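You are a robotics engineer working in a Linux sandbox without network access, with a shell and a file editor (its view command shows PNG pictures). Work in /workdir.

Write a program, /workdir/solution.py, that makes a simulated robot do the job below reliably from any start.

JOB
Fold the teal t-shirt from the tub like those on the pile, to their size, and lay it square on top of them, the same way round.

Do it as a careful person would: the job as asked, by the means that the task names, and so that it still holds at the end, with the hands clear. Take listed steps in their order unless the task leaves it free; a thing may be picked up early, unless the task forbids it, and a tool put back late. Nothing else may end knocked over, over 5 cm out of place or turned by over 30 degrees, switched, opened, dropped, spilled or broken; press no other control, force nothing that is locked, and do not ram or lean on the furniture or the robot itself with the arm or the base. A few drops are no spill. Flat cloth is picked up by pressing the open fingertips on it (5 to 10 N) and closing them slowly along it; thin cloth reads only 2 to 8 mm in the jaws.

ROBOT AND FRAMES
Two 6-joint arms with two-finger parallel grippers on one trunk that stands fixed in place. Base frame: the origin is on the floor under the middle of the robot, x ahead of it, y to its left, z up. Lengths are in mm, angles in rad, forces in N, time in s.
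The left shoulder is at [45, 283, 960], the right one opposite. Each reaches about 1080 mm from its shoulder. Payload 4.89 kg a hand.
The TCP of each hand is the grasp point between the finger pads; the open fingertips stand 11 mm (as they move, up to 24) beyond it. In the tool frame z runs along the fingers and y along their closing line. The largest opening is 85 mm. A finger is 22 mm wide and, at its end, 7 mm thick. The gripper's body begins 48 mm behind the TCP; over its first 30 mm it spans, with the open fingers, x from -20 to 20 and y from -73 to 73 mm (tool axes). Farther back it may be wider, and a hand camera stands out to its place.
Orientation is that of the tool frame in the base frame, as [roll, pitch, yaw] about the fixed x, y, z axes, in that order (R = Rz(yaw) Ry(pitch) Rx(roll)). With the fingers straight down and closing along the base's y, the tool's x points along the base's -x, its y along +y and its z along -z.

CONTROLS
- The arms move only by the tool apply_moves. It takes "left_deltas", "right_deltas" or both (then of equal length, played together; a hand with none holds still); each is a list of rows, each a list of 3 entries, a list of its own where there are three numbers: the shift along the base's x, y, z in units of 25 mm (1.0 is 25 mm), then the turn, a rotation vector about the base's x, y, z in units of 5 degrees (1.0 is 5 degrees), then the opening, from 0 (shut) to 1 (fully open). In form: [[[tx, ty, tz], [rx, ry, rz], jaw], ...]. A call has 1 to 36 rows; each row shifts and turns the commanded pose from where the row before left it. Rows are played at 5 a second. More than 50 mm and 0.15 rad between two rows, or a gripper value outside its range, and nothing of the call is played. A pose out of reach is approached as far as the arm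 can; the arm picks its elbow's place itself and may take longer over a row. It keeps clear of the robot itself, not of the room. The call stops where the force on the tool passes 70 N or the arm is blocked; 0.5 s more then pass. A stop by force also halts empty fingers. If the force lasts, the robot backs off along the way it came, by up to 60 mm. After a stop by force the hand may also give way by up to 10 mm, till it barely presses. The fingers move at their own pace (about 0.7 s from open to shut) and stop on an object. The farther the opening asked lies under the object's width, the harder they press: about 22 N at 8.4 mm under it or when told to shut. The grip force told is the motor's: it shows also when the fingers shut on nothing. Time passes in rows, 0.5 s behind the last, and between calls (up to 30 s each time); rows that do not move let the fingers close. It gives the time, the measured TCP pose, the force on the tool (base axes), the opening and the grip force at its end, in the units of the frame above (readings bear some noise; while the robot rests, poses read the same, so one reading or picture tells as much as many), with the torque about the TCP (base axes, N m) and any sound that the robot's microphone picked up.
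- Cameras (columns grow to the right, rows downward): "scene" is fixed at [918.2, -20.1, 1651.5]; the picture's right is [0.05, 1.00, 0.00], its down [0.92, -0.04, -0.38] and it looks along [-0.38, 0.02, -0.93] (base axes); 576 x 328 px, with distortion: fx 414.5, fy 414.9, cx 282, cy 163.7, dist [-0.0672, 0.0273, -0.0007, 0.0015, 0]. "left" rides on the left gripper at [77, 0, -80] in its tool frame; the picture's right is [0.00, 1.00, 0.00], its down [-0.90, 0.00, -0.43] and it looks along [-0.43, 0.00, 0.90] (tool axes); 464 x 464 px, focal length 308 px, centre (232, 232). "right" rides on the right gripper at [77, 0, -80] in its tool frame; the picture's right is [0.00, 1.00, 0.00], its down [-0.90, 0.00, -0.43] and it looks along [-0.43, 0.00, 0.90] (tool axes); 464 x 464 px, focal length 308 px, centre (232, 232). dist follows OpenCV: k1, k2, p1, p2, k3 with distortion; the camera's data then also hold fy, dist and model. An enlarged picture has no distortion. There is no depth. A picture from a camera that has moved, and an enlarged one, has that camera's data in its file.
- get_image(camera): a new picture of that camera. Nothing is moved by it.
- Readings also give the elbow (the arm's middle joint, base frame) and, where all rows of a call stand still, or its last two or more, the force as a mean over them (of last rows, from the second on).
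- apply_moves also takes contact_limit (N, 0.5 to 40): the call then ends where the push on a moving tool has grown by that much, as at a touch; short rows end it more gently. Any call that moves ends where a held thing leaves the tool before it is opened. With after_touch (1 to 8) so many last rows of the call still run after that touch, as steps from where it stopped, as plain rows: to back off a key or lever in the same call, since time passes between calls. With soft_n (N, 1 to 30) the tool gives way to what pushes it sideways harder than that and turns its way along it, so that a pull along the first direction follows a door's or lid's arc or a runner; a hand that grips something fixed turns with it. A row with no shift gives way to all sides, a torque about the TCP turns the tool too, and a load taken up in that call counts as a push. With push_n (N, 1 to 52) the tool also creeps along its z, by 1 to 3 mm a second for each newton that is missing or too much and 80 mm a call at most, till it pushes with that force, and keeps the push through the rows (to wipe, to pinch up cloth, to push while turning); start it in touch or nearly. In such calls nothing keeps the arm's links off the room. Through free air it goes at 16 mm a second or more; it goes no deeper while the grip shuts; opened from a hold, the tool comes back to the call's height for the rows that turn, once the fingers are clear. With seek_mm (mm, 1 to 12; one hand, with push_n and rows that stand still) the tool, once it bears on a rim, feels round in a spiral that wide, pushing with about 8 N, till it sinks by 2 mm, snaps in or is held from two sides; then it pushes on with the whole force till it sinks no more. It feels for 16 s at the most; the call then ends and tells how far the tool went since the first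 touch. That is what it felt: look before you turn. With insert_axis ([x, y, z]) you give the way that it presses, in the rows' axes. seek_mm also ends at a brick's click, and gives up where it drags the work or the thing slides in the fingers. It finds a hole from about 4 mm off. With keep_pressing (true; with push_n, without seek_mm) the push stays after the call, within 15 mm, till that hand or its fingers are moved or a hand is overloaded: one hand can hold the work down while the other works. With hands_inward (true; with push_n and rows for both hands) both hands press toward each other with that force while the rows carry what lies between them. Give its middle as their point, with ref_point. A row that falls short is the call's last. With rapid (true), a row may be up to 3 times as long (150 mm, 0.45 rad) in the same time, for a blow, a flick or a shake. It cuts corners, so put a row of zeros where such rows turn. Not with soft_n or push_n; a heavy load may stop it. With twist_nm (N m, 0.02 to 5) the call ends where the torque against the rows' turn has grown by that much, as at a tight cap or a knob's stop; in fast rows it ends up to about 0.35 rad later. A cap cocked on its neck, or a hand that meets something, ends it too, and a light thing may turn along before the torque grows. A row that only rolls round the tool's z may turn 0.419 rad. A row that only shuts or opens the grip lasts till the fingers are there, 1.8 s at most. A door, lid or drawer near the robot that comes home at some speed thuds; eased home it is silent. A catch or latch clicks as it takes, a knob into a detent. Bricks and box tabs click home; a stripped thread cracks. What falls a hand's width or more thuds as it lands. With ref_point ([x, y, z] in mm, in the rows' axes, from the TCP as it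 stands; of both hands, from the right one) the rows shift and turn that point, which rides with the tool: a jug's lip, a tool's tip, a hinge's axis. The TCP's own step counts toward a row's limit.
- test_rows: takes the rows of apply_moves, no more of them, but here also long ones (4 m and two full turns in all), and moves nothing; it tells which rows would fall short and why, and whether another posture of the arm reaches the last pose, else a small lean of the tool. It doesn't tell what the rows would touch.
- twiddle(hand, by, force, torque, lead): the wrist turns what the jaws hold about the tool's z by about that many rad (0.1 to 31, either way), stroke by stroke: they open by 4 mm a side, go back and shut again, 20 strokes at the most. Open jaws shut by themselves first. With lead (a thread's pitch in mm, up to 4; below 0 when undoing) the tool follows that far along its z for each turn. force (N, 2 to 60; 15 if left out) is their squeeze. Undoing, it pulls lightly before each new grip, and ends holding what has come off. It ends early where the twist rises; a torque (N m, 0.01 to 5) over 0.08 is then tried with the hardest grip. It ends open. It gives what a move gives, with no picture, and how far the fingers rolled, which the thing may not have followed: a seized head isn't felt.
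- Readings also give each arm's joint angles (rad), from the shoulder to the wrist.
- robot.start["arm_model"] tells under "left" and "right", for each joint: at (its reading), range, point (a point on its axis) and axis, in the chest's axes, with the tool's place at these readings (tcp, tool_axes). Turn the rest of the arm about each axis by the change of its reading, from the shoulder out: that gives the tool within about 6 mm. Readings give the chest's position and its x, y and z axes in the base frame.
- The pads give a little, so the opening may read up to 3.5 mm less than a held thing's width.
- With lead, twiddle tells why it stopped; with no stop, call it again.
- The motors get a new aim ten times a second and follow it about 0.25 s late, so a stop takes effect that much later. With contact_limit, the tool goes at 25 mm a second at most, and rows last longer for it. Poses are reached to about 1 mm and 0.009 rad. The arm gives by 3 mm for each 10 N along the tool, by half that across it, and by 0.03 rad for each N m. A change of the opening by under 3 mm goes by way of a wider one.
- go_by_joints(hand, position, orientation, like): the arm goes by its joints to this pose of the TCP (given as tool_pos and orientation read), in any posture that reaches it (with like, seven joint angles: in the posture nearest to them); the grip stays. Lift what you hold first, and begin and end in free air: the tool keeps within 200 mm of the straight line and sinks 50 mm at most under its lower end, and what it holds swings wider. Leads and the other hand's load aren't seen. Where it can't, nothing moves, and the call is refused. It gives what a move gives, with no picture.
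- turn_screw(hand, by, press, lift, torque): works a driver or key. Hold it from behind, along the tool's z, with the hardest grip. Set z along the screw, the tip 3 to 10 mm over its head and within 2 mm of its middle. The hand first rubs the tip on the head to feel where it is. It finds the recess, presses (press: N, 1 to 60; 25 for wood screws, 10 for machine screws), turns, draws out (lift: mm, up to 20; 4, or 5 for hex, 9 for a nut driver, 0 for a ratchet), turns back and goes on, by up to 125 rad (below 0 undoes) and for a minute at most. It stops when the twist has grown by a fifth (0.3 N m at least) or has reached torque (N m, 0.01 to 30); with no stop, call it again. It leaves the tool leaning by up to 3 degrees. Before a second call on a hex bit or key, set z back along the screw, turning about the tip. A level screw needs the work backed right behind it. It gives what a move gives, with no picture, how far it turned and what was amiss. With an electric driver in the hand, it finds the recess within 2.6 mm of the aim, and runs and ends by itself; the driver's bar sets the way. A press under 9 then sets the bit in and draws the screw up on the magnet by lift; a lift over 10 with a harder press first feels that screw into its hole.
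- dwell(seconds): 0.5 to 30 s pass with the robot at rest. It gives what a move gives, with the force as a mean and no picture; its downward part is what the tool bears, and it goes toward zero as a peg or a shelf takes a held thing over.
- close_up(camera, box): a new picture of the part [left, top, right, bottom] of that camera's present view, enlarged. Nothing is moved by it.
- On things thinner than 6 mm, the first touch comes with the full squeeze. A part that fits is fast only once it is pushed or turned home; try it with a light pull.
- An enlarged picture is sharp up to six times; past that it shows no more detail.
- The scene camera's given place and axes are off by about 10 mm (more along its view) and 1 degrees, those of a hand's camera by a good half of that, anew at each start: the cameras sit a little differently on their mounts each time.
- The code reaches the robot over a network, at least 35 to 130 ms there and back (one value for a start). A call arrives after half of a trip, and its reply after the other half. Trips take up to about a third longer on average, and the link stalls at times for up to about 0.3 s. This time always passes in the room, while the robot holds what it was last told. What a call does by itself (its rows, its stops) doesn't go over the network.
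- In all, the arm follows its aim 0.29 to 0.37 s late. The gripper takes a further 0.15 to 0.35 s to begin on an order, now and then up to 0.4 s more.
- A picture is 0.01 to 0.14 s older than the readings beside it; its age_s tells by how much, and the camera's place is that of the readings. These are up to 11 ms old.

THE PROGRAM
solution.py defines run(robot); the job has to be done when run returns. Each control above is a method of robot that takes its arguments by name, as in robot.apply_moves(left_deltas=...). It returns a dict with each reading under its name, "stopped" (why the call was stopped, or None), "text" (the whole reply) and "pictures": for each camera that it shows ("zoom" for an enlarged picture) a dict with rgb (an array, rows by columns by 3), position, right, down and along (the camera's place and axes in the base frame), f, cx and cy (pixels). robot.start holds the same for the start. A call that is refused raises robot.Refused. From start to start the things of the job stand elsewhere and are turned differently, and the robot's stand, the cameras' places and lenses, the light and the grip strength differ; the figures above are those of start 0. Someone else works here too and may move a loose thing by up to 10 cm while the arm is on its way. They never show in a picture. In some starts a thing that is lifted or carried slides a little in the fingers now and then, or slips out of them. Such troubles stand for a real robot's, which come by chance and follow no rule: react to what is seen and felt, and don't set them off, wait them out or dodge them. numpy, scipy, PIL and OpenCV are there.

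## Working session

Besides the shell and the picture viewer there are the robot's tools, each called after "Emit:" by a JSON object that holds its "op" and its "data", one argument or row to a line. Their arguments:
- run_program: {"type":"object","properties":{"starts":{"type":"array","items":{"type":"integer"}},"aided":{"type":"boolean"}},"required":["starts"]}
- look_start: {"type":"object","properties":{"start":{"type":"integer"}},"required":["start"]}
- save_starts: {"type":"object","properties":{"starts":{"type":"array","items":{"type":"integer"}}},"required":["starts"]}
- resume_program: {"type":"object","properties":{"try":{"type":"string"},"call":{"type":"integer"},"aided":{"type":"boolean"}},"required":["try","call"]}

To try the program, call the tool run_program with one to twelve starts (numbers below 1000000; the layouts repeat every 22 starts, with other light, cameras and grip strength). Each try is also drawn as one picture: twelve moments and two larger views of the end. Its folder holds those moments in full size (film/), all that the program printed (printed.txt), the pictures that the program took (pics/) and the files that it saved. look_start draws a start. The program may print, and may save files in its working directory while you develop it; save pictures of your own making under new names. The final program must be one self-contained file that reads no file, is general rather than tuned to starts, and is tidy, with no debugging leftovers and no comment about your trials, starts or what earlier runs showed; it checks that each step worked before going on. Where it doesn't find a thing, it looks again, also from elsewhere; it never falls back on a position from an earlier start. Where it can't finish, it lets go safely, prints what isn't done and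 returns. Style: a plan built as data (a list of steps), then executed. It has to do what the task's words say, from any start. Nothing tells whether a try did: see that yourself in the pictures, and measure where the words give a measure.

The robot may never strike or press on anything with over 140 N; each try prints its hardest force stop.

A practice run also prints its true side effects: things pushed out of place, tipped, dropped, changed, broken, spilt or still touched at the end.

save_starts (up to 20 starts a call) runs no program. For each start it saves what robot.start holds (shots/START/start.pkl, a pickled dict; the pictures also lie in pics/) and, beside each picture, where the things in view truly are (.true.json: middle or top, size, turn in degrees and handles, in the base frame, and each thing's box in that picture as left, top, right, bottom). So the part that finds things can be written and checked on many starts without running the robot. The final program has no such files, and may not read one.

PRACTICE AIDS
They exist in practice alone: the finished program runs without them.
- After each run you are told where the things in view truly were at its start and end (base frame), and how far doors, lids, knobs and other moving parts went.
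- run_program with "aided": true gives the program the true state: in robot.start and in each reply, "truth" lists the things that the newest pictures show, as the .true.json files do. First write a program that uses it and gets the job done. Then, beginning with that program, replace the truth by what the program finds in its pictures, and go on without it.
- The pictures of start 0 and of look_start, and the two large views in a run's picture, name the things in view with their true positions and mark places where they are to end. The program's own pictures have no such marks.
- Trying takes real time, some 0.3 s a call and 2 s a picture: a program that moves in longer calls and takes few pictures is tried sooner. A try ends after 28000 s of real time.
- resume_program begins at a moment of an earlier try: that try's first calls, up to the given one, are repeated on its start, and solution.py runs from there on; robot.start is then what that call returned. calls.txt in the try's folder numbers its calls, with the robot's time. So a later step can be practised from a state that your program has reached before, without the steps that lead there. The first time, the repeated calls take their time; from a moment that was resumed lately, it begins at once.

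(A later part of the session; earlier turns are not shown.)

```bash
cd /workdir/src; cat e_job.py
```

```text
# ---------------------------------------------------------------- routes

def carried(spots, stations):
    """Takes the hands along as one. A station: their middle, their turn so far, their height, their lean."""
    middle = np.mean([p[:2] for p in spots.values()], axis=0)
    return {h: [pose(Box(xy, heading(turn)).point(*(p[:2] - middle)), z, p[3] + turn, lean) for xy, turn, z, lean in stations]
            for h, p in spots.items()}


def joined(*routes):
    return {h: [p for route in routes for p in np.atleast_2d(route[h])] for h in routes[0]}


def hung_and_laid(spots, z, end, way, depth):
    """Lifts an edge till the cloth hangs so deep, and lays the cloth out along way and toward
    the robot, so that the middle between the hands comes down at end."""
    middle = (spots[LEFT][:2] + spots[RIGHT][:2]) / 2
    turn = nearest_turn(bearing(way) - 90 - bearing(spots[LEFT] - spots[RIGHT]), 0)
    start = end - (depth + 20) * way
    return carried(spots, [(middle, 0, z + 0.7 * depth, (0, 0)), ((middle + start) / 2, turn / 2, z + depth + 35, (0, 0)),
                           (start, turn, z + depth + 25, (0, 0)), (end - (depth / 2 + 25) * way, turn, z + depth / 2 + 10, -15 * way),
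                           (end - 35 * way, turn, z + 40, -28 * way), (end, turn, z + 17, -30 * way)])


def turned_over(spot, way, radius, z, drop, lean=28):
    """Takes held cloth along way over a crease that lies radius ahead."""
    return [pose(spot[:2] + way * radius * share, z + max(drop, radius * height), spot[3], way * lean * tilt)
            for share, height, tilt in ((0.4, 0.62, 0.35), (1, 0.82, 0), (1.55, 0.62, -0.55), (2, 0, -1))]


def steered(box, goal):
    """The places of a box that is pushed by one side to a goal, in bends no tighter than it can follow."""
    shares, chord = np.linspace(0, 1, 9), goal.middle - box.middle
    ahead = bearing(box.way) + 90 * np.sign(box.local(goal.middle)[1])
    turn = nearest_turn(bearing(goal.way) - bearing(box.way), 0)
    most = max(0, np.degrees(np.linalg.norm(chord) / 200) - abs(turn)) / 6
    turns = shares * turn + 6 * shares * (1 - shares) * np.clip(nearest_turn(bearing(chord) - ahead - turn / 2, 0), -most, most)
    places = np.cumsum([(0, 0), *heading(ahead + (turns[1:] + turns[:-1]) / 2)], axis=0) * np.linalg.norm(chord) / 8
    places += shares[:, None] * (chord - places[-1])
    return [Box(box.middle + place, heading(bearing(box.way) + turn), box.length, box.width) for place, turn in zip(places, turns)]


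def misfit(box, goal):
    """How far a box lies from a goal, and by how many degrees it is turned."""
    return np.array([np.linalg.norm(box.middle - goal.middle), abs(nearest_turn(bearing(box.way) - bearing(goal.way), 0))])


def nearest_pose(path, now):
    return np.argmin([np.linalg.norm((p - now)[:2]) for p in path])


# ---------------------------------------------------------------- the job

SURVEY = [((620, 0), -90), ((620, 650), -90), ((560, 400), 0), ((620, 300), 90), ((620, 1000), 90)]
SURVEY_LEVEL, SURVEY_HEIGHT = 750.0, 650.0
SEARCH = np.array([(270, 250), (520, 250), (270, 620), (520, 620), (270, 980)])     # from the table's near right corner
WORK_BEARING = -5.0         # the shirt is laid along this line, which both arms can follow
NEAR, FAR = 1, -1           # the sides of a shirt whose collar points left
OPEN_TIPS = 13.0            # how far the open fingertips stand behind the shut ones
CUFF_TAKE_UP = 29.0         # how far the pinch and the bend of a fold draw its crease inward
HEM_TAKE_UP = {NEAR: -2.0, FAR: 8.0}        # less is allowed at the hem, so that it ends narrower and stays hidden
FOLD_INSET = 22.0           # the folded shirt is taken so far from its fold
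IN_PLACE = (32.0, 15.0)     # mm and degrees by which a thing that is put back may be off
SQUARE = (20.0, 9.0)        # the same for the shirt on the pile
BY_A_SIDE = {"depth": 455, "shift": -10, "lead": 30}        # manners of spreading the shirt
BY_THE_TIPS = {"depth": 380}
BY_GUESS = {"depth": 455, "shift": 65}


class Job:
    def __init__(self, robot):
        self.robot, self.arms = robot, Arms(robot)
        self.mounts = {LEFT: np.zeros(6), RIGHT: np.zeros(6)}
        self.z = SURVEY_LEVEL
        self.standby = {LEFT: pose((450, 420), 1100, 0), RIGHT: pose((430, min(self.arms.at(RIGHT)[1], -330)), 1100, 0)}
        self.holding = set()
        self.tub_home = self.pile_home = None
        self.pile_away = self.stacked = False
        self.surveys, self.leeway = 0, 1.0

    def go(self, paths, pace=CARRY, **options):
        stopped = self.arms.move(paths, pace, **options)
        if stopped and "contact_limit" not in options:
            raise Trouble(stopped)
        for hand in self.holding:
            if self.arms.width(hand) < 0.9:
                raise Trouble(f"the {hand} hand lost the cloth")
        return stopped

    def demand(self, complaint, *faults):
        """Each fault is a share of what is allowed. A little more is allowed after each new start."""
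        if max(faults) > self.leeway:
            self.leeway += 0.4
            raise Trouble(complaint)

    # ------------------------------------------------------------ looking

    def look(self, xy, z, height, yaw=None, hand=LEFT):
        """Takes a picture from above a point. The right hand stands aside for the left one."""
        paths = {hand: [look_pose(hand, xy, z, height, bearing(outward(hand, xy)) if yaw is None else yaw)]}
        if hand == LEFT:
            paths[RIGHT] = [self.standby[RIGHT]]
        self.go(paths, BRISK, jaw={hand: 1.0})
        self.view = View(self.robot.get_image(camera=hand)["pictures"][hand], self.mounts[hand])
        return self.view

    def seek(self, near, find, off_centre):
        """Looks for a thing where it should be and then all over the table. Found far off the
        middle of the view, it is looked at once more from right above."""
        for place in [near, *(self.table.low + SEARCH)]:
            try:
                found = find(place)
                return find(found.middle) if np.linalg.norm(found.middle - place) > off_centre else found
            except Unseen as unseen:
                complaint = str(unseen)
        raise Trouble(complaint)

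    def see_shirt(self, near=None, thickness=4.0, height=620.0, yaw=WORK_BEARING):
        z = self.table.z + thickness
        self.cloth = self.seek(self.work.point(-60) if near is None else near,
                               lambda xy: Cloth(self.look(xy, z, height, yaw), xy, z), height / 4)
        self.shirt_place = self.cloth.middle
        return self.cloth

    def survey(self):
        """Finds the table and the things on it, and how the hands' cameras sit on their mounts."""
        arms, aside = self.arms, 50 * bool(self.surveys) * heading(110 * self.surveys)
        self.surveys += 1
        self.go({RIGHT: [self.standby[RIGHT]], LEFT: [pose(arms.at(LEFT), 1180, 0)]}, BRISK, jaw={LEFT: 1, RIGHT: 1})
        views = [self.look(xy + aside, SURVEY_LEVEL, SURVEY_HEIGHT, yaw) for xy, yaw in SURVEY]
        table = Table(views, calibrate(views, self.mounts[LEFT]))
        self.work = Box((max(table.low[0] + 270, 520, 520 + 0.2 * table.low[1]), table.low[1] + 275), heading(WORK_BEARING))
        self.standby = {LEFT: pose((450, table.low[1] + 600), table.z + 350, 0),
                        RIGHT: pose((430, table.low[1] - 260), table.z + 340, 30)}
        near = table.places["pile"]
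        close = [self.look(near, table.z + 40, 400, bearing(outward(LEFT, near)) + turn) for turn in (75, -75)]
        points = calibrate(views + close, self.mounts[LEFT])
        self.table = table = Table(views, points)
        above = points[(np.linalg.norm(points[:, :2] - near, axis=1) < 90) & (points[:, 2] > table.z + 5), 2]
        if len(above) < 8:
            raise Unseen("the pile's height was not found")
        self.pile_z = np.median(above)
        self.pile = find_pile(close[-1], near, self.pile_z)
        self.tub, self.shirt_place = Box(table.places["tub"], heading(0)), table.places["shirt"]
        arms.floor, arms.wall, arms.blocks["pile"] = table.z, table.high[0], (self.pile, self.pile_z)
        between = (self.shirt_place + self.tub.middle) / 2
        others = [self.look(between, table.z, 450, yaw, RIGHT) for yaw in (100, -10)]
        calibrate(views + others, self.mounts[RIGHT])

    def feel_table(self):
        """Touches a bare spot, since the hands and the cameras differ a little about heights."""
        table = self.table
        bare = table.chart.xy[ndimage.binary_erosion(table.bare, disc(22)) & table.holds(table.chart.xy, 110)]
        xy = bare[np.argmin(np.linalg.norm(bare - self.work.point(0, 200), axis=1))]
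        spot = pose(xy, table.z - OPEN_TIPS, bearing(outward(LEFT, xy)))
        self.go({LEFT: [raised(spot, 200), raised(spot, 45)], RIGHT: [self.standby[RIGHT]]}, BRISK, jaw={LEFT: 1.0})
        touched = self.go({LEFT: [raised(spot, -20)]}, GENTLE, exact=True, contact_limit=3)
        felt = self.arms.at(LEFT)[2] + OPEN_TIPS
        self.go({LEFT: [raised(spot, 170)]}, BRISK)
        if not touched or abs(felt - table.z) > 19:
            raise Trouble("the table was not felt where it was seen")
        self.z = self.arms.floor = felt
        self.pile_top = felt + self.pile_z - table.z + 5

    # ------------------------------------------------------------ the tub

    def see_tub(self):
        """Finds the tub. Its far side may not show against the wall, so a size once seen is kept."""
        z = self.table.z + TUB_HEIGHT
        tub = self.seek(self.tub.middle, lambda xy: find_tub(self.table, self.look(xy, z, 420), xy, self.tub.way), 55)
        whole = self.tub_home or tub
        hidden = np.sign(left_of(tub.way)[0]) * (whole.width - tub.width) / 2
        self.tub = Box(tub.point(0, hidden), tub.way, whole.length, whole.width)
        self.arms.blocks["tub"] = self.tub, self.z + TUB_HEIGHT

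    def slide_tub(self, routes):
        """Takes the tub by a long wall and slides it along the handiest route of middles and bearings;
        gives how far it ends from there."""
        arms, tub, options = self.arms, self.tub, []
        for route in routes:
            boxes = [tub] + [Box(middle, heading(turn), tub.length, tub.width) for middle, turn in route]
            turns = np.unwrap([bearing(box.way) for box in boxes], period=360)
            yaw = wrist_yaw(LEFT, route[0][0], (turns[0] + turns[-1]) / 2, 180) - (turns[0] + turns[-1]) / 2
            for along, across in product((0, -45, 45), (tub.width / 2 - 3, 3 - tub.width / 2)):
                path = [pose(box.point(along, across), self.z + TUB_HEIGHT - 44, yaw + turn) for box, turn in zip(boxes, turns)]
                stretch = Posture(LEFT, path).stretch
                spare = min(0.97 - stretch.max(), stretch.min() - 0.24, 0.02)
                crowded = teal_near(self.view, path[0][:2], self.table.z + 20, 45)
                cost = crowded - spare + abs(along) * 1e-4 + abs(turns[-1] - turns[0]) * 1e-5 + path[-1][0] * 1e-5
                options.append((cost, path, boxes))
        _, path, boxes = min(options, key=lambda option: option[0])
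        del arms.blocks["tub"]
        self.go({LEFT: [raised(path[0], 120), raised(path[0], 55)]}, BRISK, jaw={LEFT: 0.55})
        if self.go({LEFT: path[:1]}, GENTLE, exact=True, contact_limit=8) or arms.set_jaws({LEFT: 0}) or arms.width(LEFT) < 1:
            raise Trouble("the tub's wall is not between the fingers")
        self.tub_home = self.tub_home or tub
        arms.move({LEFT: path[1:]}, 40, exact=True)
        self.tub = boxes[nearest_pose(path, arms.at(LEFT))]
        self.go({LEFT: [raised(arms.at(LEFT), 100)]}, release={LEFT: 0.4})
        self.see_tub()
        return misfit(self.tub, boxes[-1])

    def park_tub(self):
        """Slides the tub to the back of the table, short of the things that lie there."""
        self.see_tub()
        table, tub = self.table, self.tub_home or self.tub
        x = min(table.high[0] - tub.width / 2 - 25, 910 + tub.width / 2)
        beside = table.chart.xy[table.taken & (table.chart.xy[..., 0] > x - tub.width / 2 - 20)][:, 1]
        y = min([table.low[1] + 750, *beside[beside > table.low[1] + 450]]) - tub.length / 2 - 30
        self.tub_bend = np.array([tub.middle[0] + 80, y - 50])
        routes = [[(self.tub_bend, turn / 2), ((x - 60, y), turn), ((x, y), turn)] for turn in (-90, 90)]
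        if any(self.slide_tub(routes) > (60, 25)):
            raise Trouble("the tub did not slide along")

    def return_tub(self):
        if self.tub_home is None:
            return
        self.see_tub()
        tub, home = self.tub, self.tub_home
        route = [(home.middle, bearing(home.way))]
        if misfit(tub, home)[0] > 250:
            route[:0] = [(tub.middle - (60, 0), bearing(tub.way)), (self.tub_bend, bearing(tub.way) / 2)]
        if any(self.slide_tub([route]) > IN_PLACE):
            raise Trouble("the tub is not back in its place")

    # ------------------------------------------------------------ the pile

    def see_pile(self):
        """Finds the pile, and the box of the shirt if that lies on it."""
        if self.stacked:
            cloth = self.see_shirt(self.pile.middle, self.pile_z - self.table.z + 12, 430, None)
            self.top = box_round(cloth.outline, self.pile.way)
            self.pile = cloth.pile_under(self.top, self.pile)
        else:
            self.pile = self.seek(self.pile.middle, lambda xy: find_pile(self.look(xy, self.pile_z, 430), xy, self.pile_z), 55)
        self.arms.blocks["pile"] = self.pile, self.pile_top

    def slide_pile(self, goal):
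        """Pushes the pile to a goal with the open fingers, as upright as may be. Their tips stay just
        off the table, so that the lowest shirt cannot wedge under them."""
        arms, pile, options = self.arms, self.pile, []
        by_an_end = np.argmax(abs(pile.local(goal.middle))) == 0
        boxes = steered(*[Box(b.middle, left_of(b.way), b.width, b.length) if by_an_end else b for b in (pile, goal)])
        side = -np.sign(boxes[0].local(goal.middle)[1])
        top, gap = (self.pile_top - 1, 50) if self.stacked else (self.pile_top - 13, 32)
        leans, turn = np.radians(np.arange(3, -32, -3)), np.mean(np.unwrap([bearing(b.way) for b in boxes], period=360))
        for half in (-90, 90):
            yaw, path, cost = wrist_yaw(LEFT, (pile.middle + goal.middle) / 2, turn + half) - turn, [], 0.0
            for box in boxes:
                arms.blocks["pile"] = box, top
                poses = [pose(box.point(0, side * (box.width / 2 + 8 + 40 * max(0, -np.sin(lean)))),
                              self.z + 2.5 - OPEN_TIPS * np.cos(lean) + 11 * abs(np.sin(lean)),
                              nearest_turn(bearing(box.way), turn) + yaw, -side * np.degrees(lean) * left_of(box.way)) for lean in leans]
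                costs = arms.strain(arms.paired({LEFT: poses})) + abs(leans)
                path.append(poses[costs.argmin()])
< truncated lines 258-321 >
...cloth")

    def pinch_tips(self, ends):
        self.pinch([{h: [self.spot(*self.cloth.tip(end))] for h, end in ends.items()}])

    def let_go(self, away=(0.0, 0.0)):
        """Opens the hands and draws them off the cloth, first along it and then up."""
        aside = {h: self.arms.at(h) + np.r_[away, 6, 0, 0, 0] for h in HANDS if h in self.holding}
        self.holding.clear()
        self.go({h: [p, raised(p, 110)] for h, p in aside.items()}, release={h: 0.4 for h in aside})

    def work_cloth(self, routes, away, pace):
        self.go(self.pinch(routes), pace)
        self.let_go(away)

    def trail(self):
        """Lets the shirt hang from the left hand and draws it out along the table; gives the line."""
        z = self.z
        start = np.array([max(self.table.low[0] + 230, 500), self.table.low[1] + 100])
        end = start + (110, 530)
        yaw = wrist_yaw(LEFT, end, bearing(end - start), 180)
        self.go({LEFT: [raised(self.arms.at(LEFT), 200), pose(start, z + 530, yaw),
                        pose(start + 0.95 * (end - start), z + 50, yaw), pose(end, z + 14, yaw)]})
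        return start, end

    def spread(self, depth, shift=0.0, lead=0.0):
        """Lifts the shirt with both hands, pulls the held edge straight and lays the shirt out away
        from the robot, shifted to the left. A left hand that holds a cuff leads, being higher
        at first and further on at last, so that the body hangs square and the sleeve is drawn out."""
        arms, work, z = self.arms, self.work, self.z
        spots = {h: arms.at(h) for h in HANDS}
        span = np.linalg.norm((spots[LEFT] - spots[RIGHT])[:2]) - 38
        yaws = {h: nearest_turn(WORK_BEARING + 90, p[3].clip(-120, 120), 180) for h, p in spots.items()}

        def hold(along, height, ahead=0.0, higher=0.0):
            return {h: pose(work.point(along + ahead * (h == LEFT), shift + s * span / 2 + max(0, span / 2 - 215)),
                            z + height + s * higher / 2, yaws[h], -s * (25 + height / 30) * left_of(work.way)) for h, s in SIDE.items()}

        last = min(215, depth - 210)
        first = last - depth - 25
        start = hold(first, depth + 25, 0, lead)
        turn = nearest_turn(WORK_BEARING + 90 - bearing(spots[LEFT] - spots[RIGHT]), 0)
        middle = (spots[LEFT] + spots[RIGHT])[:2] / 2
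        lift = carried(spots, [((middle + work.point(first, shift)) / 2, turn / 2, z + 90 + depth / 2, (0, 0))])
        for h in HANDS:
            lift[h][0][3:] = (spots[h] + start[h])[3:] / 2
        self.go({h: [raised(spots[h], 150), lift[h][0], start[h]] for h in HANDS})
        reach = (min(520, span + 190) - span) / 2
        self.go({h: [arms.at(h) + np.r_[s * reach * left_of(work.way), 0, 0, 0, 0]] for h, s in SIDE.items()}, 12, contact_limit=3)
        span = np.linalg.norm((arms.at(LEFT) - arms.at(RIGHT))[:3]) - 14
        self.go(joined(hold(first + 20, depth + 5, 0, lead), hold(last - 30, 55, lead / 3), hold(last, 14, lead)))
        self.let_go()

    def set_aside(self, hand):
        """Lowers the shirt from one hand onto the free part of the table."""
        now, self.shirt_place = self.arms.at(hand), self.work.point(85 + 45 * SIDE[hand], -100)
        yaw = wrist_yaw(hand, self.shirt_place, now[3], 180)
        self.go({h: [self.standby[h]] for h in HANDS if h != hand})
        self.go({hand: [raised(now, max(0, self.z + 380 - now[2])), pose(self.shirt_place, self.z + 420, yaw),
                        pose(self.shirt_place, self.z + 90, yaw)]})
        self.let_go()

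    def withdraw(self, hands):
        arms = self.arms
        arms.set_jaws({h: max(0.5, arms.jaw[h]) for h in hands})
        arms.move({h: [raised(arms.at(h), max(0, self.z + 250 - arms.at(h)[2]))] for h in hands})

    def recover(self):
        """Sets down what the hands hold, lets go and lifts them clear."""
        with suppress(Trouble, self.robot.Refused):
            self.arms.rest()
            held = [h for h in HANDS if h in self.holding and self.arms.width(h) > 0.9][:1]
            self.holding = set(held)
            if held:
                self.withdraw([h for h in HANDS if h not in held])
                self.set_aside(*held)
        self.holding.clear()
        with suppress(self.robot.Refused):
            self.withdraw(HANDS)

    # ------------------------------------------------------------ unfolding

    def make_room(self):
        """Before a new start, takes the shirt away from the pile and puts the pile back."""
        if self.stacked or self.pile_away:
            cloth, pile = self.see_shirt(self.shirt_place, 25, 520, None), self.pile
            if pile.distance(cloth.points).min() < 40:
                inner = cloth.chart.xy[ndimage.binary_erosion(cloth.mask, iterations=11)]
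                beyond = (abs(pile.local(inner)) - (pile.length / 2, pile.width / 2)).max(axis=1)
                pick = np.argmin(np.linalg.norm(inner - self.work.middle, axis=1) - 20 * abs(beyond).clip(0, 45))
                self.pinch([{LEFT: [pose(inner[pick], self.pile_top + 8 if beyond[pick] < 40 else self.z, bearing(pile.way))]}])
                self.set_aside(LEFT)
            self.stacked = False
            self.return_pile()

    def shake_out(self):
        """Hangs the shirt by its lowest tip twice over and lays it out between the last two tips."""
        self.pinch_tips({LEFT: self.see_shirt(self.shirt_place, height=480).end_toward(heading(-150))})
        start, end = self.trail()
        self.let_go()
        self.pinch_tips({LEFT: self.see_shirt((start + end) / 2).end_toward(start - end)})
        start, end = self.trail()
        near, z = end + unit(start - end) * 440, self.table.z + 4
        self.cloth = Cloth(self.look(near, z, 430, bearing(end - start), RIGHT), near, z)
        self.pinch_tips({RIGHT: self.cloth.end_toward(start - end)})
        self.spread(380)

    def lay_again(self, body, turn_over):
        """Lays the shirt out again by the hem corner and the cuff of one side, turning it over if asked
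        and the arms allow. Where no sides can be told, it goes by the nearest tip and the corner farthest from it."""
        cloth, work = body.cloth, self.work
        if body.is_known():
            holds = [(body.corner(side), body.cuff(side), (body.sleeve(side) < 30) / 2, BY_A_SIDE) for side in (1, -1)]
            holds += [(body.cuff(side), body.cuff(-side), 1.6, BY_THE_TIPS) for side in (1, -1)]
        else:
            tip = cloth.end_toward(-work.way)
            far = max((cloth.end_toward(work.way / 2 + side * left_of(work.way)) for side in (1, -1)),
                      key=lambda end: np.linalg.norm(end - tip) - cloth.bulk(end) / 3)
            manner = BY_THE_TIPS if np.linalg.norm(far - tip) > 440 else BY_GUESS
            holds = [(far, tip, 0, manner), (tip, far, 0, manner)]

        def cost(hold):
            right, left, drawback, _ = hold
            turn = abs(nearest_turn(WORK_BEARING + 90 - bearing(left - right), 0))
            keeps_face = left_of(left - right) @ (cloth.middle - right) > 0
            reach = np.linalg.norm(right - ARM_FOOT[RIGHT][:2])
            return 3 * (turn > 125 or reach > 1050) + (keeps_face == turn_over) + drawback + reach / 1e4

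        right, left, _, manner = min(holds, key=cost)
        if np.linalg.norm(left - right) < 200:
            raise Trouble("the shirt lies in a heap")
        self.pinch_tips({RIGHT: right, LEFT: left})
        self.spread(**manner)

    def lay_flat(self):
        """Gets the shirt to lie flat and face down, with its collar to the left. A tuck that outlasts
        one more laying out is shaken out by the other side."""
        misses = 0
        for attempt in range(8):
            self.body = body = Body(self.see_shirt())
            in_position = body.is_known() and not body.face_up() and body.frame.way[1] > 0.85
            if in_position and body.is_flat(36 + 3 * attempt):
                return
            if attempt >= (7 if body.is_known() else 3):
                break
            misses = misses + 1 if in_position else 0
            self.lay_again(body, body.face_up() or misses > 1)
        raise Trouble("the shirt will not lie flat")

    def stroke(self, xy, by):
        """Presses the open fingertips of the left hand on the cloth and slides it a little."""
        spot = raised(self.spot(xy, wrist_yaw(LEFT, xy, bearing(by), 180)), -OPEN_TIPS)
        self.go({LEFT: [raised(spot, 110), raised(spot, 45)]}, BRISK, jaw={LEFT: 1.0})
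        self.go({LEFT: [raised(spot, 9)]}, exact=True)
        self.go({LEFT: [self.arms.at(LEFT) + np.r_[by, 0, 0, 0, 0]]}, 10, exact=True, push_n=4)
        self.go({LEFT: [raised(self.arms.at(LEFT), 70)]}, exact=True)

    def smooth_out(self):
        """Strokes the shoulders away from the hem, to open any pleat across the chest."""
        body, frame = self.body, self.body.frame
        if STROKES == 1:
            if BODY_LENGTH - frame.length > 4:
                self.stroke(frame.point(frame.length - 55), (BODY_LENGTH + 18 - frame.length) * frame.way)
        else:
            for side in (FAR, NEAR):
                slack = SHOULDER_LENGTH - body.shoulder(side)
                if slack > 8:
                    self.stroke(frame.point(body.shoulder(side) - 42, side * 100), (slack + 10) * frame.way)
        self.body = Body(self.see_shirt())
        if not self.body.is_flat(60):
            raise Trouble("the shirt does not lie flat")

    # ------------------------------------------------------------ folding

    def fold_in(self, side):
        """Turns a side of the shirt in toward its centre line, by the hem corner and the cuff."""
        body, line = self.body, self.line
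        inward = -side * left_of(line.way)
        (hem, _), (cuff, yaw) = body.cloth.tip(body.corner(side)), body.cloth.tip(body.cuff(side))
        hem_flap, cuff_flap = side * line.local([hem, cuff])[:, 1] - self.width / 2
        spots = {RIGHT: self.spot(hem, bearing(inward), 30 * inward), LEFT: self.spot(cuff, yaw, 15 * inward)}
        turns = {RIGHT: turned_over(spots[RIGHT], inward, max(46, hem_flap - HEM_TAKE_UP[side]), self.z, 14, 50),
                 LEFT: turned_over(spots[LEFT], inward, max(40, cuff_flap - CUFF_TAKE_UP), self.z, 18)}
        self.work_cloth([joined(spots, turns)], 40 * inward, 32)
        self.body = Body(self.see_shirt(thickness=6), [line.way])

    def fold_far_side(self):
        """Makes the first fold, and sets the centre line by where its crease has come to lie."""
        self.width = self.pile.width - 6
        self.line = line = self.body.centre_line()
        before = self.body.edge(NEAR)[0].middle
        self.fold_in(FAR)
        body = self.body
        drift = (body.edge(NEAR)[0].middle - before) @ left_of(line.way)
        middle = line.local(body.edge(FAR, CHEST)[0].middle)[1] + self.width / 2
        self.line = Box(line.point(0, np.clip(middle, drift - 15, drift + 15)), line.way)
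        self.demand("the far side did not fold straight", body.edge(FAR, (WAIST[0], CHEST[1]))[1] / 22,
                    abs(body.frame.width - (BODY_WIDTH + self.width) / 2) / 60)

    def fold_near_side(self):
        self.fold_in(NEAR)
        near, far = [self.body.edge(side, CHEST)[0] for side in (NEAR, FAR)]
        self.strip = strip = Box((near.middle + far.middle) / 2, near.way + far.way)
        strip.width = 2 * strip.local(near.middle)[1]
        self.demand("the near side did not fold straight", abs(strip.width - self.width) / 35,
                    (abs(strip.local(self.cloth.outline)[:, 1]).max() - self.width / 2) / 60)

    def fold_in_half(self):
        """Draws the strip taut by its hem, toward the right arm, and lays the hem on the shoulders."""
        cloth, strip, way = self.cloth, self.strip, self.strip.way
        along, across = strip.local(cloth.outline).T
        collar = strip.point(along.max())[1]
        pull = collar - max(self.table.low[1] + 265, min(collar - 70, 330)) + max(0, BODY_LENGTH - np.ptp(along))
        crease = along.min() + BODY_LENGTH - self.pile.length - 7
        hem = across[along < along.min() + 70]
        apart = np.clip(strip.width - 60, np.ptp(hem) - 48, np.ptp(hem) - 23)
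        paths = []
        for side, grip in ((NEAR, hem.max() - 24), (FAR, hem.min() + 24)):
            spot = self.spot(cloth.end_of(Box(strip.point(0, grip), -way), 18), bearing(way) + 90)
            start = strip.local(spot[:2])[0]
            drawn = pose(strip.point(start - pull, side * apart / 2), self.z + 30, spot[3], 20 * way)
            paths.append([spot, drawn] + turned_over(drawn, way, crease - start, self.z, 26))
        self.work_cloth([dict(zip(hands, paths)) for hands in (HANDS, HANDS[::-1])], 30 * way, 36)
        self.packet = Box(strip.point(crease - pull + self.pile.length / 2), way)
        self.see_packet()

    def see_packet(self):
        self.packet = box_round(self.see_shirt(self.packet.middle, 14, 450).outline, self.packet.way)
        self.check_size(self.packet, 34)

    def check_size(self, box, bulge):
        """The shirt, whose box is given, may fall short of the pile's size or bulge beyond it only so far."""
        size, outline = np.array([self.pile.length, self.pile.width]), self.cloth.outline
        self.demand("the folded shirt has not the pile's size and shape", *(size - (box.length, box.width)) / 27,
                    *(np.ptp(box.local(outline), axis=0) - size) / bulge, box.distance(outline).max() / 24)

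    # ------------------------------------------------------------ stacking

    def stack(self):
        """Lifts the folded shirt by the corners of its fold and lays it on the pile, print up."""
        self.see_packet()
        packet, pile = self.packet, self.pile
        grips = {h: Box(packet.point(0, -side * (packet.width / 2 - 26)), -packet.way) for h, side in SIDE.items()}
        spots = {h: self.spot(self.cloth.end_of(line, FOLD_INSET), bearing(packet.way) + 90) for h, line in grips.items()}
        route = hung_and_laid(spots, self.pile_top + 4, pile.point(FOLD_INSET + 5 - packet.length / 2, -3), -pile.way, packet.length - FOLD_INSET)
        self.work_cloth([joined(spots, route)], -30 * pile.way, 32)
        self.stacked, self.shirt_place = True, pile.middle
        self.see_pile()
        self.check_size(self.top, 44)
        self.demand("the shirt did not land square on the pile", *misfit(self.top, pile) / SQUARE)

    def check_stack(self):
        """The shirt must lie square on the pile, with its print up and toward the fold like the others'."""
        printed = self.cloth.printed
        if len(printed) < 600 or self.top.local(printed.mean(axis=0))[0] > 6:
            raise Trouble("the shirt does not lie the same way round as the others")
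        self.check_size(self.top, 44)
        self.demand("the shirt does not lie square on the pile", *misfit(self.top, self.pile) / SQUARE)

    def stand_back(self):
        self.go({h: [self.standby[h]] for h in HANDS}, BRISK)
```

```bash
cd /workdir/src; cat f_plan.py x_main.py dev.py
```

```text
# ---------------------------------------------------------------- the plan
# A step: what it does, how, and the step to go back to when it has not worked.

PLAN = [
    ("look over the table", Job.survey, Job.survey),
    ("feel the table", Job.feel_table, Job.survey),
    ("slide the tub aside", Job.park_tub, Job.park_tub),
    ("make room for the shirt", Job.make_room, Job.make_room),
    ("shake the shirt out", Job.shake_out, Job.make_room),
    ("lay the shirt flat", Job.lay_flat, Job.make_room),
    ("smooth the shirt out", Job.smooth_out, Job.lay_flat),
    ("fold the far side in", Job.fold_far_side, Job.make_room),
    ("fold the near side in", Job.fold_near_side, Job.make_room),
    ("fold the shirt in half", Job.fold_in_half, Job.make_room),
    ("bring the pile within reach", Job.fetch_pile, Job.fetch_pile),
    ("lay the shirt on the pile", Job.stack, Job.make_room),
    ("slide the pile back with the shirt on it", Job.return_pile, Job.return_pile),
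    ("have the shirt square on the pile", Job.check_stack, Job.make_room),
]
CLEARING_UP = [
    ("put the pile back", Job.return_pile, Job.return_pile),
    ("put the tub back", Job.return_tub, Job.return_tub),
    ("take the hands clear", Job.stand_back, Job.stand_back),
]
LAST_NEW_START = 1000.0     # s


def carry_out(job, steps, retries):
    """Runs the steps in order and gives the names of those that are not done."""
    actions, index = [action for _, action, _ in steps], 0
    while index < len(steps):
        name, action, fallback = steps[index]
        try:
            action(job)
            index += 1
        except Exception as trouble:
            print(f"Could not {name}: {trouble}")
            job.recover()
            if not retries or (fallback is Job.make_room and job.arms.now["t"] > LAST_NEW_START):
                break
            retries, index = retries - 1, actions.index(fallback)
    return [name for name, _, _ in steps[index:]]


def run(robot):
    job = Job(robot)
    undone = carry_out(job, PLAN, 10)
    for step in CLEARING_UP:
        undone += carry_out(job, [step], 2)
    print("Not done: " + "; ".join(undone) if undone else "The shirt lies folded on the pile.")

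def print(*a): log('PRINT',*a)
def bx(b): return f"[{b.middle[0]:.0f},{b.middle[1]:.0f}] way {bearing(b.way):.1f} {b.length:.0f}x{b.width:.0f}"
def tell(b):
    try: st=[round(b.edge(s)[1]) for s in(1,-1)]
    except Exception: st=None
    log('BODY fill %.2f'%b.fill,bx(b.frame),'A',round(b.cloth.area/1e3),'blunt',[round(b.bluntness(s)) for s in(1,-1)],'stray',st,'slv',[round(b.sleeve(s)) for s in(1,-1)],'print',len(b.cloth.printed),'sh',[round(b.shoulder(s)) if (abs(b.across-s*100)<6).any() else 0 for s in(1,-1)])
def wrap(owner,name,before=None,after=None):
    f=getattr(owner,name) if owner else globals()[name]
    def g(*a,**k):
        if before: before(*a,**k)
        r=f(*a,**k)
        if after: after(r,*a,**k)
        return r
    setattr(owner,name,g) if owner else globals().__setitem__(name,g)
wrap(Body,'__init__',after=lambda r,b,*a:tell(b))
def ext(c,b): return f"{bx(b)} out {b.distance(c.outline).max():.0f} extent {np.round(np.ptp(b.local(c.outline),axis=0))}"
def zoom(j,xy,half=90,z=10):
    if not hasattr(j.robot.r,'close_up'): return
    u,v=np.clip(j.view.pixels(np.r_[xy,j.z+z]),half,464-half).astype(int).tolist(); j.robot.close_up('left',[u-half,v-half,u+half,v+half])
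def profile(c,line,at):
    al,ac=line.local(c.outline).T
    return ' '.join(f"{a}:{ac[abs(al-a)<4].min():.0f}/{ac[abs(al-a)<4].max():.0f}" for a in at if (abs(al-a)<4).any())
def after_pile(r,j):
    log('PILE',bx(j.pile),j.robot.pile())
    if j.stacked:
        t=j.robot.shirt() or {}
        log('TOP',ext(j.cloth,j.top),'local',np.round(j.pile.local(j.top.middle)),'print',len(j.cloth.printed),np.round(j.top.local(j.cloth.printed.mean(axis=0))),'TRUE',t.get('centre'),t.get('corners'),t.get('top_z'),t.get('lies_open'))
        if j.zoomed!=j.pile_moves: j.zoomed=j.pile_moves; zoom(j,j.top.middle,130,50)
Job.zoomed=-1; Job.pile_moves=0
wrap(Job,'slide_pile',before=lambda j,g:(setattr(j,'pile_moves',j.pile_moves+1),log('SLIDE to',bx(g))))
wrap(Job,'see_pile',after=after_pile)
wrap(Job,'see_tub',after=lambda r,j:log('TUB',bx(j.tub),(j.robot.tub() or {}).get('centre'),(j.robot.tub() or {}).get('yaw')))
wrap(Job,'feel_table',after=lambda r,j:log('TABLE',j.table.z,round(j.z,1),j.table.low,round(j.pile_top,1)))
wrap(Job,'lay_again',before=lambda j,b,t:log('STAGE side',b.is_square(),b.is_known(),b.face_up(),t))
wrap(Job,'spread',before=lambda j,depth,shift=0,lead=0:log('SPREAD',depth,shift,lead))
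def after_fold(r,j,side):
    log('PROFILE',side,profile(j.cloth,j.line,(15,60,120,180,240,300,360,410))); zoom(j,j.line.point(235),125)
wrap(Job,'fold_in',before=lambda j,side:log('FLAT',profile(j.body.cloth,j.line,(15,60,120,180,240,300,360,410))),after=after_fold)
wrap(Job,'check_size',before=lambda j,b,bulge:log('PACKET',ext(j.cloth,b),profile(j.cloth,b,(-100,-70,-35,0,35,70,100))) if bulge<40 and j.arms.now['t']>getattr(j,'told',0)+80 and not setattr(j,'told',j.arms.now['t']) else None)
_demand=Job.demand
def demand(j,complaint,*faults):
    global FORCE
    log('GATE',complaint[:34],np.round(faults,2),'REFUSE' if max(faults)>j.leeway else '')
    if FORCE and FORCE in complaint: FORCE=None; raise Trouble('forced')
    _demand(j,complaint,*faults)
Job.demand=demand
_carry=carry_out
def carry_out(job,steps,retries):
    def staged(name,f):
        def g(j):
            log('STAGE',name,'t',j.arms.now['t'])
            j.starts=getattr(j,'starts',0)+name.startswith('shake')
            if j.starts>1: raise SystemExit
            try: f(j)
            except Trouble: raise
            except Exception: log(traceback.format_exc()); raise
        return g
    w={f:staged(n,f) for n,f,_ in steps}
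    return _carry(job,[(n,w[f],w[b]) for n,f,b in steps],min(retries,5))
_run=run
def run(robot):
    k=which(robot); log('START',k); variant(k)
    try: _run(Spy(robot))
    except SystemExit: log('STOPPED AT NEW START')
    except Exception: log(traceback.format_exc())
def variant(k):
    global FORCE,STROKES
    FORCE=None; STROKES=1 if k in (0,2,4,6,8,10) else 2
    log('VARIANT strokes',STROKES)

# ---------------------------------------------------------------- development only
import time, pickle, traceback
T0=time.time()
def log(*a):
    with open('log.txt','a') as f: f.write(' '.join(map(str,a))+'\n')
class Spy:
    def __init__(s,robot):
        s.r=robot; s.start=robot.start; s.Refused=robot.Refused; s.n=0; s.truth=robot.start.get('truth')
    def shirt(s):
        for t in s.truth or []:
            if 'teal' in t['name']: return t
    def tub(s):
        for t in s.truth or []:
            if 'tub' in t['name']: return t
    def pile(s): return [(t['name'][7:10],t['centre'],t.get('yaw'),t.get('size')) for t in s.truth or [] if 'folded' in t['name']]
    def sb(s):
        t=s.shirt()
        return '' if t is None else str((np.array(t['own_corners']+[t['neck']],int).tolist(),int(t['top_z']),t['lies_open'])).replace(' ','')
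    def apply_moves(s,**kw):
        r=s.r.apply_moves(**kw); s.n+=1; s.truth=r.get('truth') or s.truth
        hs=[h for h in('left','right') if h+'_deltas' in kw]
        extra=[l[:150] for l in r['text'].split('\n')[1:] if ': [' not in l and '_width' not in l and 'grasp_f' not in l and not l.startswith('t: ')]
        log(f"#{s.n} t={r['t']} real={time.time()-T0:.0f} n={len(kw[hs[0]+'_deltas'])}",*[k for k in kw if 'deltas' not in k and k!='rapid'],*[f"{h[0]}={np.round(r[h+'_tool_pos']).astype(int).tolist()} F={np.round(r[h+'_force']).astype(int).tolist()} w={r[h+'_width']}".replace(', ',',') for h in hs],(r['stopped'] or '')[:60],*extra,s.sb())
        return r
    def get_image(s,camera):
        r=s.r.get_image(camera=camera); s.n+=1; s.truth=r.get('truth') or s.truth; log(f'#{s.n} pic {camera}'); return r
    def dwell(s,seconds):
        r=s.r.dwell(seconds=seconds); s.n+=1; log(f'#{s.n} dwell',r['left_width'],r['right_width']); return r
    def close_up(s,camera,box):
        r=s.r.close_up(camera=camera,box=box); s.n+=1; s.truth=r.get('truth') or s.truth; log(f'#{s.n} zoom {camera}'); return r
POS={0: [589.8, 225.3, 1105.8], 1: [602.6, 201.7, 1040.3], 2: [536.4, 163.0, 1105.2], 3: [628.3, 174.5, 1070.3], 4: [594.2, 372.1, 1064.0], 5: [494.7, 430.7, 1089.5], 6: [622.2, 210.0, 1104.7], 7: [577.0, 420.2, 1087.1], 8: [570.7, 548.6, 1089.4], 9: [570.9, 311.9, 1012.9], 10: [639.9, 365.2, 1043.6], 11: [557.5, 318.2, 1062.0], 12: [488.9, 488.7, 1046.4], 13: [584.3, 327.6, 1095.8], 14: [506.2, 332.2, 1028.2], 15: [509.2, 234.2, 1095.6], 16: [652.2, 300.2, 1031.6], 17: [542.2, 142.6, 1069.4], 18: [511.4, 230.0, 1107.8], 19: [557.8, 54.7, 1069.7], 20: [532.6, 174.7, 1103.3], 21: [526.3, 323.5, 1019.4], 22: [673.8, 333.4, 1078.9], 23: [611.2, 199.0, 1024.4], 24: [536.3, 163.6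, 1070.3], 26: [612.2, 362.6, 1046.4], 28: [625.0, 304.4, 1078.1], 29: [583.9, 459.0, 1036.9], 31: [522.9, 307.5, 1063.2], 32: [544.6, 349.8, 1026.2], 33: [540.3, 323.9, 1088.5], 36: [604.2, 300.6, 1087.8], 37: [527.8, 188.2, 1082.1], 38: [627.5, 256.4, 1105.7], 39: [535.1, 167.2, 1045.7], 40: [640.2, 218.7, 1082.2], 41: [557.7, 56.2, 1054.2], 42: [550.3, 106.0, 1022.3], 43: [665.4, 267.6, 1081.3], 44: [567.6, 198.6, 1091.1], 45: [693.9, 326.0, 1051.8], 47: [546.4, 125.7, 1079.7], 49: [592.6, 435.8, 1065.7], 52: [612.6, 488.8, 1094.7]}
def which(robot): return ([k for k in POS if np.linalg.norm(np.array(POS[k])-robot.start['left_tool_pos'])<0.8]+[None])[0]
```

```bash
cd /workdir/src; sed -n 255,325p e_job.py
```

```text
                              nearest_turn(bearing(box.way), turn) + yaw, -side * np.degrees(lean) * left_of(box.way)) for lean in leans]
                costs = arms.strain(arms.paired({LEFT: poses})) + abs(leans)
                path.append(poses[costs.argmin()])
                cost += costs.min() + abs(Posture(LEFT, path[-1]).twist[0]) / 1000
            options.append((cost, path))
        path = min(options, key=lambda option: option[0])[1]
        first, last = [np.r_[side * by * left_of(box.way), 0, 0, 0, 0] for box, by in ((boxes[0], gap), (boxes[-1], 32))]
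        arms.blocks["pile"] = pile, top
        self.go({LEFT: [raised(path[0] + first, 190), raised(path[0] + first, 85)]}, BRISK, jaw={LEFT: 1.0})
        self.go({LEFT: [path[0] + first]}, GENTLE, exact=True, contact_limit=4)
        if arms.at(LEFT)[2] > path[0][2] + 5:
            raise Trouble("the fingers found no room beside the pile")
        self.pile_away = True
        arms.move({LEFT: path}, GENTLE, exact=True)
        reached = boxes[nearest_pose(path, arms.at(LEFT))]
        self.pile = Box(reached.middle, heading(bearing(reached.way) - 90 * by_an_end), pile.length, pile.width)
        self.go({LEFT: [raised(arms.at(LEFT) + last, 4), raised(arms.at(LEFT) + last, 150)]}, exact=True)
        self.see_pile()

    def fetch_pile(self):
        """Brings the pile to where both hands reach it, beside the folded shirt."""
        self.see_pile()
        pile, outline = self.pile, self.cloth.outline
        self.pile_home = self.pile_home or pile
        x = max(self.table.low[0] + 150, 440)
        for y in np.arange(max(400, outline[:, 1].mean()), pile.middle[1] - 40, 10):
            square = 2 * (bearing(np.array([x, y]) - pile.middle) + 90) - bearing(pile.way)
            station = Box((x, y), heading(np.clip(-12, square - 20, square + 20)), pile.length, pile.width)
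            if station.distance(outline).min() > 22:
                self.slide_pile(station)
                if misfit(self.pile, station)[0] > 60:
                    raise Trouble("the pile did not slide along")
                return

    def return_pile(self):
        if not self.pile_away:
            return
        self.see_pile()
        if any(misfit(self.pile, self.pile_home) > IN_PLACE):
            self.slide_pile(self.pile_home)
        if any(misfit(self.pile, self.pile_home) > IN_PLACE):
            raise Trouble("the pile is not back in its place")
        self.pile_away = False

    # ------------------------------------------------------------ handling cloth

    def spot(self, xy, yaw, lean=(0.0, 0.0)):
        return pose(np.clip(xy, self.table.low + 14, self.table.high - 14), self.z, yaw, lean)

    def pinch(self, routes, opening=0.5):
        """Pinches the cloth at the start of the handiest route and gives the rest of that route."""
        arms, route = self.arms, self.arms.plan(routes)
        middle = np.mean([path[0] for path in route.values()], axis=0)
        wide = {h: path[0] + np.r_[((path[0] - middle)[:2] / 2).clip(-35, 35), 140, 0, 0, 0] for h, path in route.items()}
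        self.go({h: [wide[h], raised(path[0], 55)] for h, path in route.items()}, BRISK, jaw={h: opening for h in route})
        empty = list(route)
        for attempt in range(3):
            above = {h: [route[h][0] - np.r_[9 * tool_turn(route[h][0]).apply(UP), 0, 0, 0]] for h in empty}
            self.go(above, exact=True, release={h: opening + 0.12 * attempt for h in empty if attempt})
            jaws = [arms.jaw[empty[0]]] + list(np.linspace(arms.jaw[empty[0]], 0, 5)) + [0]
            if arms.play({h: [STILL + [float(j)] for j in jaws] for h in empty}, push_n=7 + attempt):
                arms.set_jaws({h: 0 for h in empty})
            empty = [h for h in empty if arms.width(h) < 1.7]
            if not empty:
                self.holding |= set(route)
                return {h: path[1:] for h, path in route.items()}
        raise Trouble(f"the {empty[0]} hand pinched no cloth")

    def pinch_tips(self, ends):
        self.pinch([{h: [self.spot(*self.cloth.tip(end))] for h, end in ends.items()}])
```

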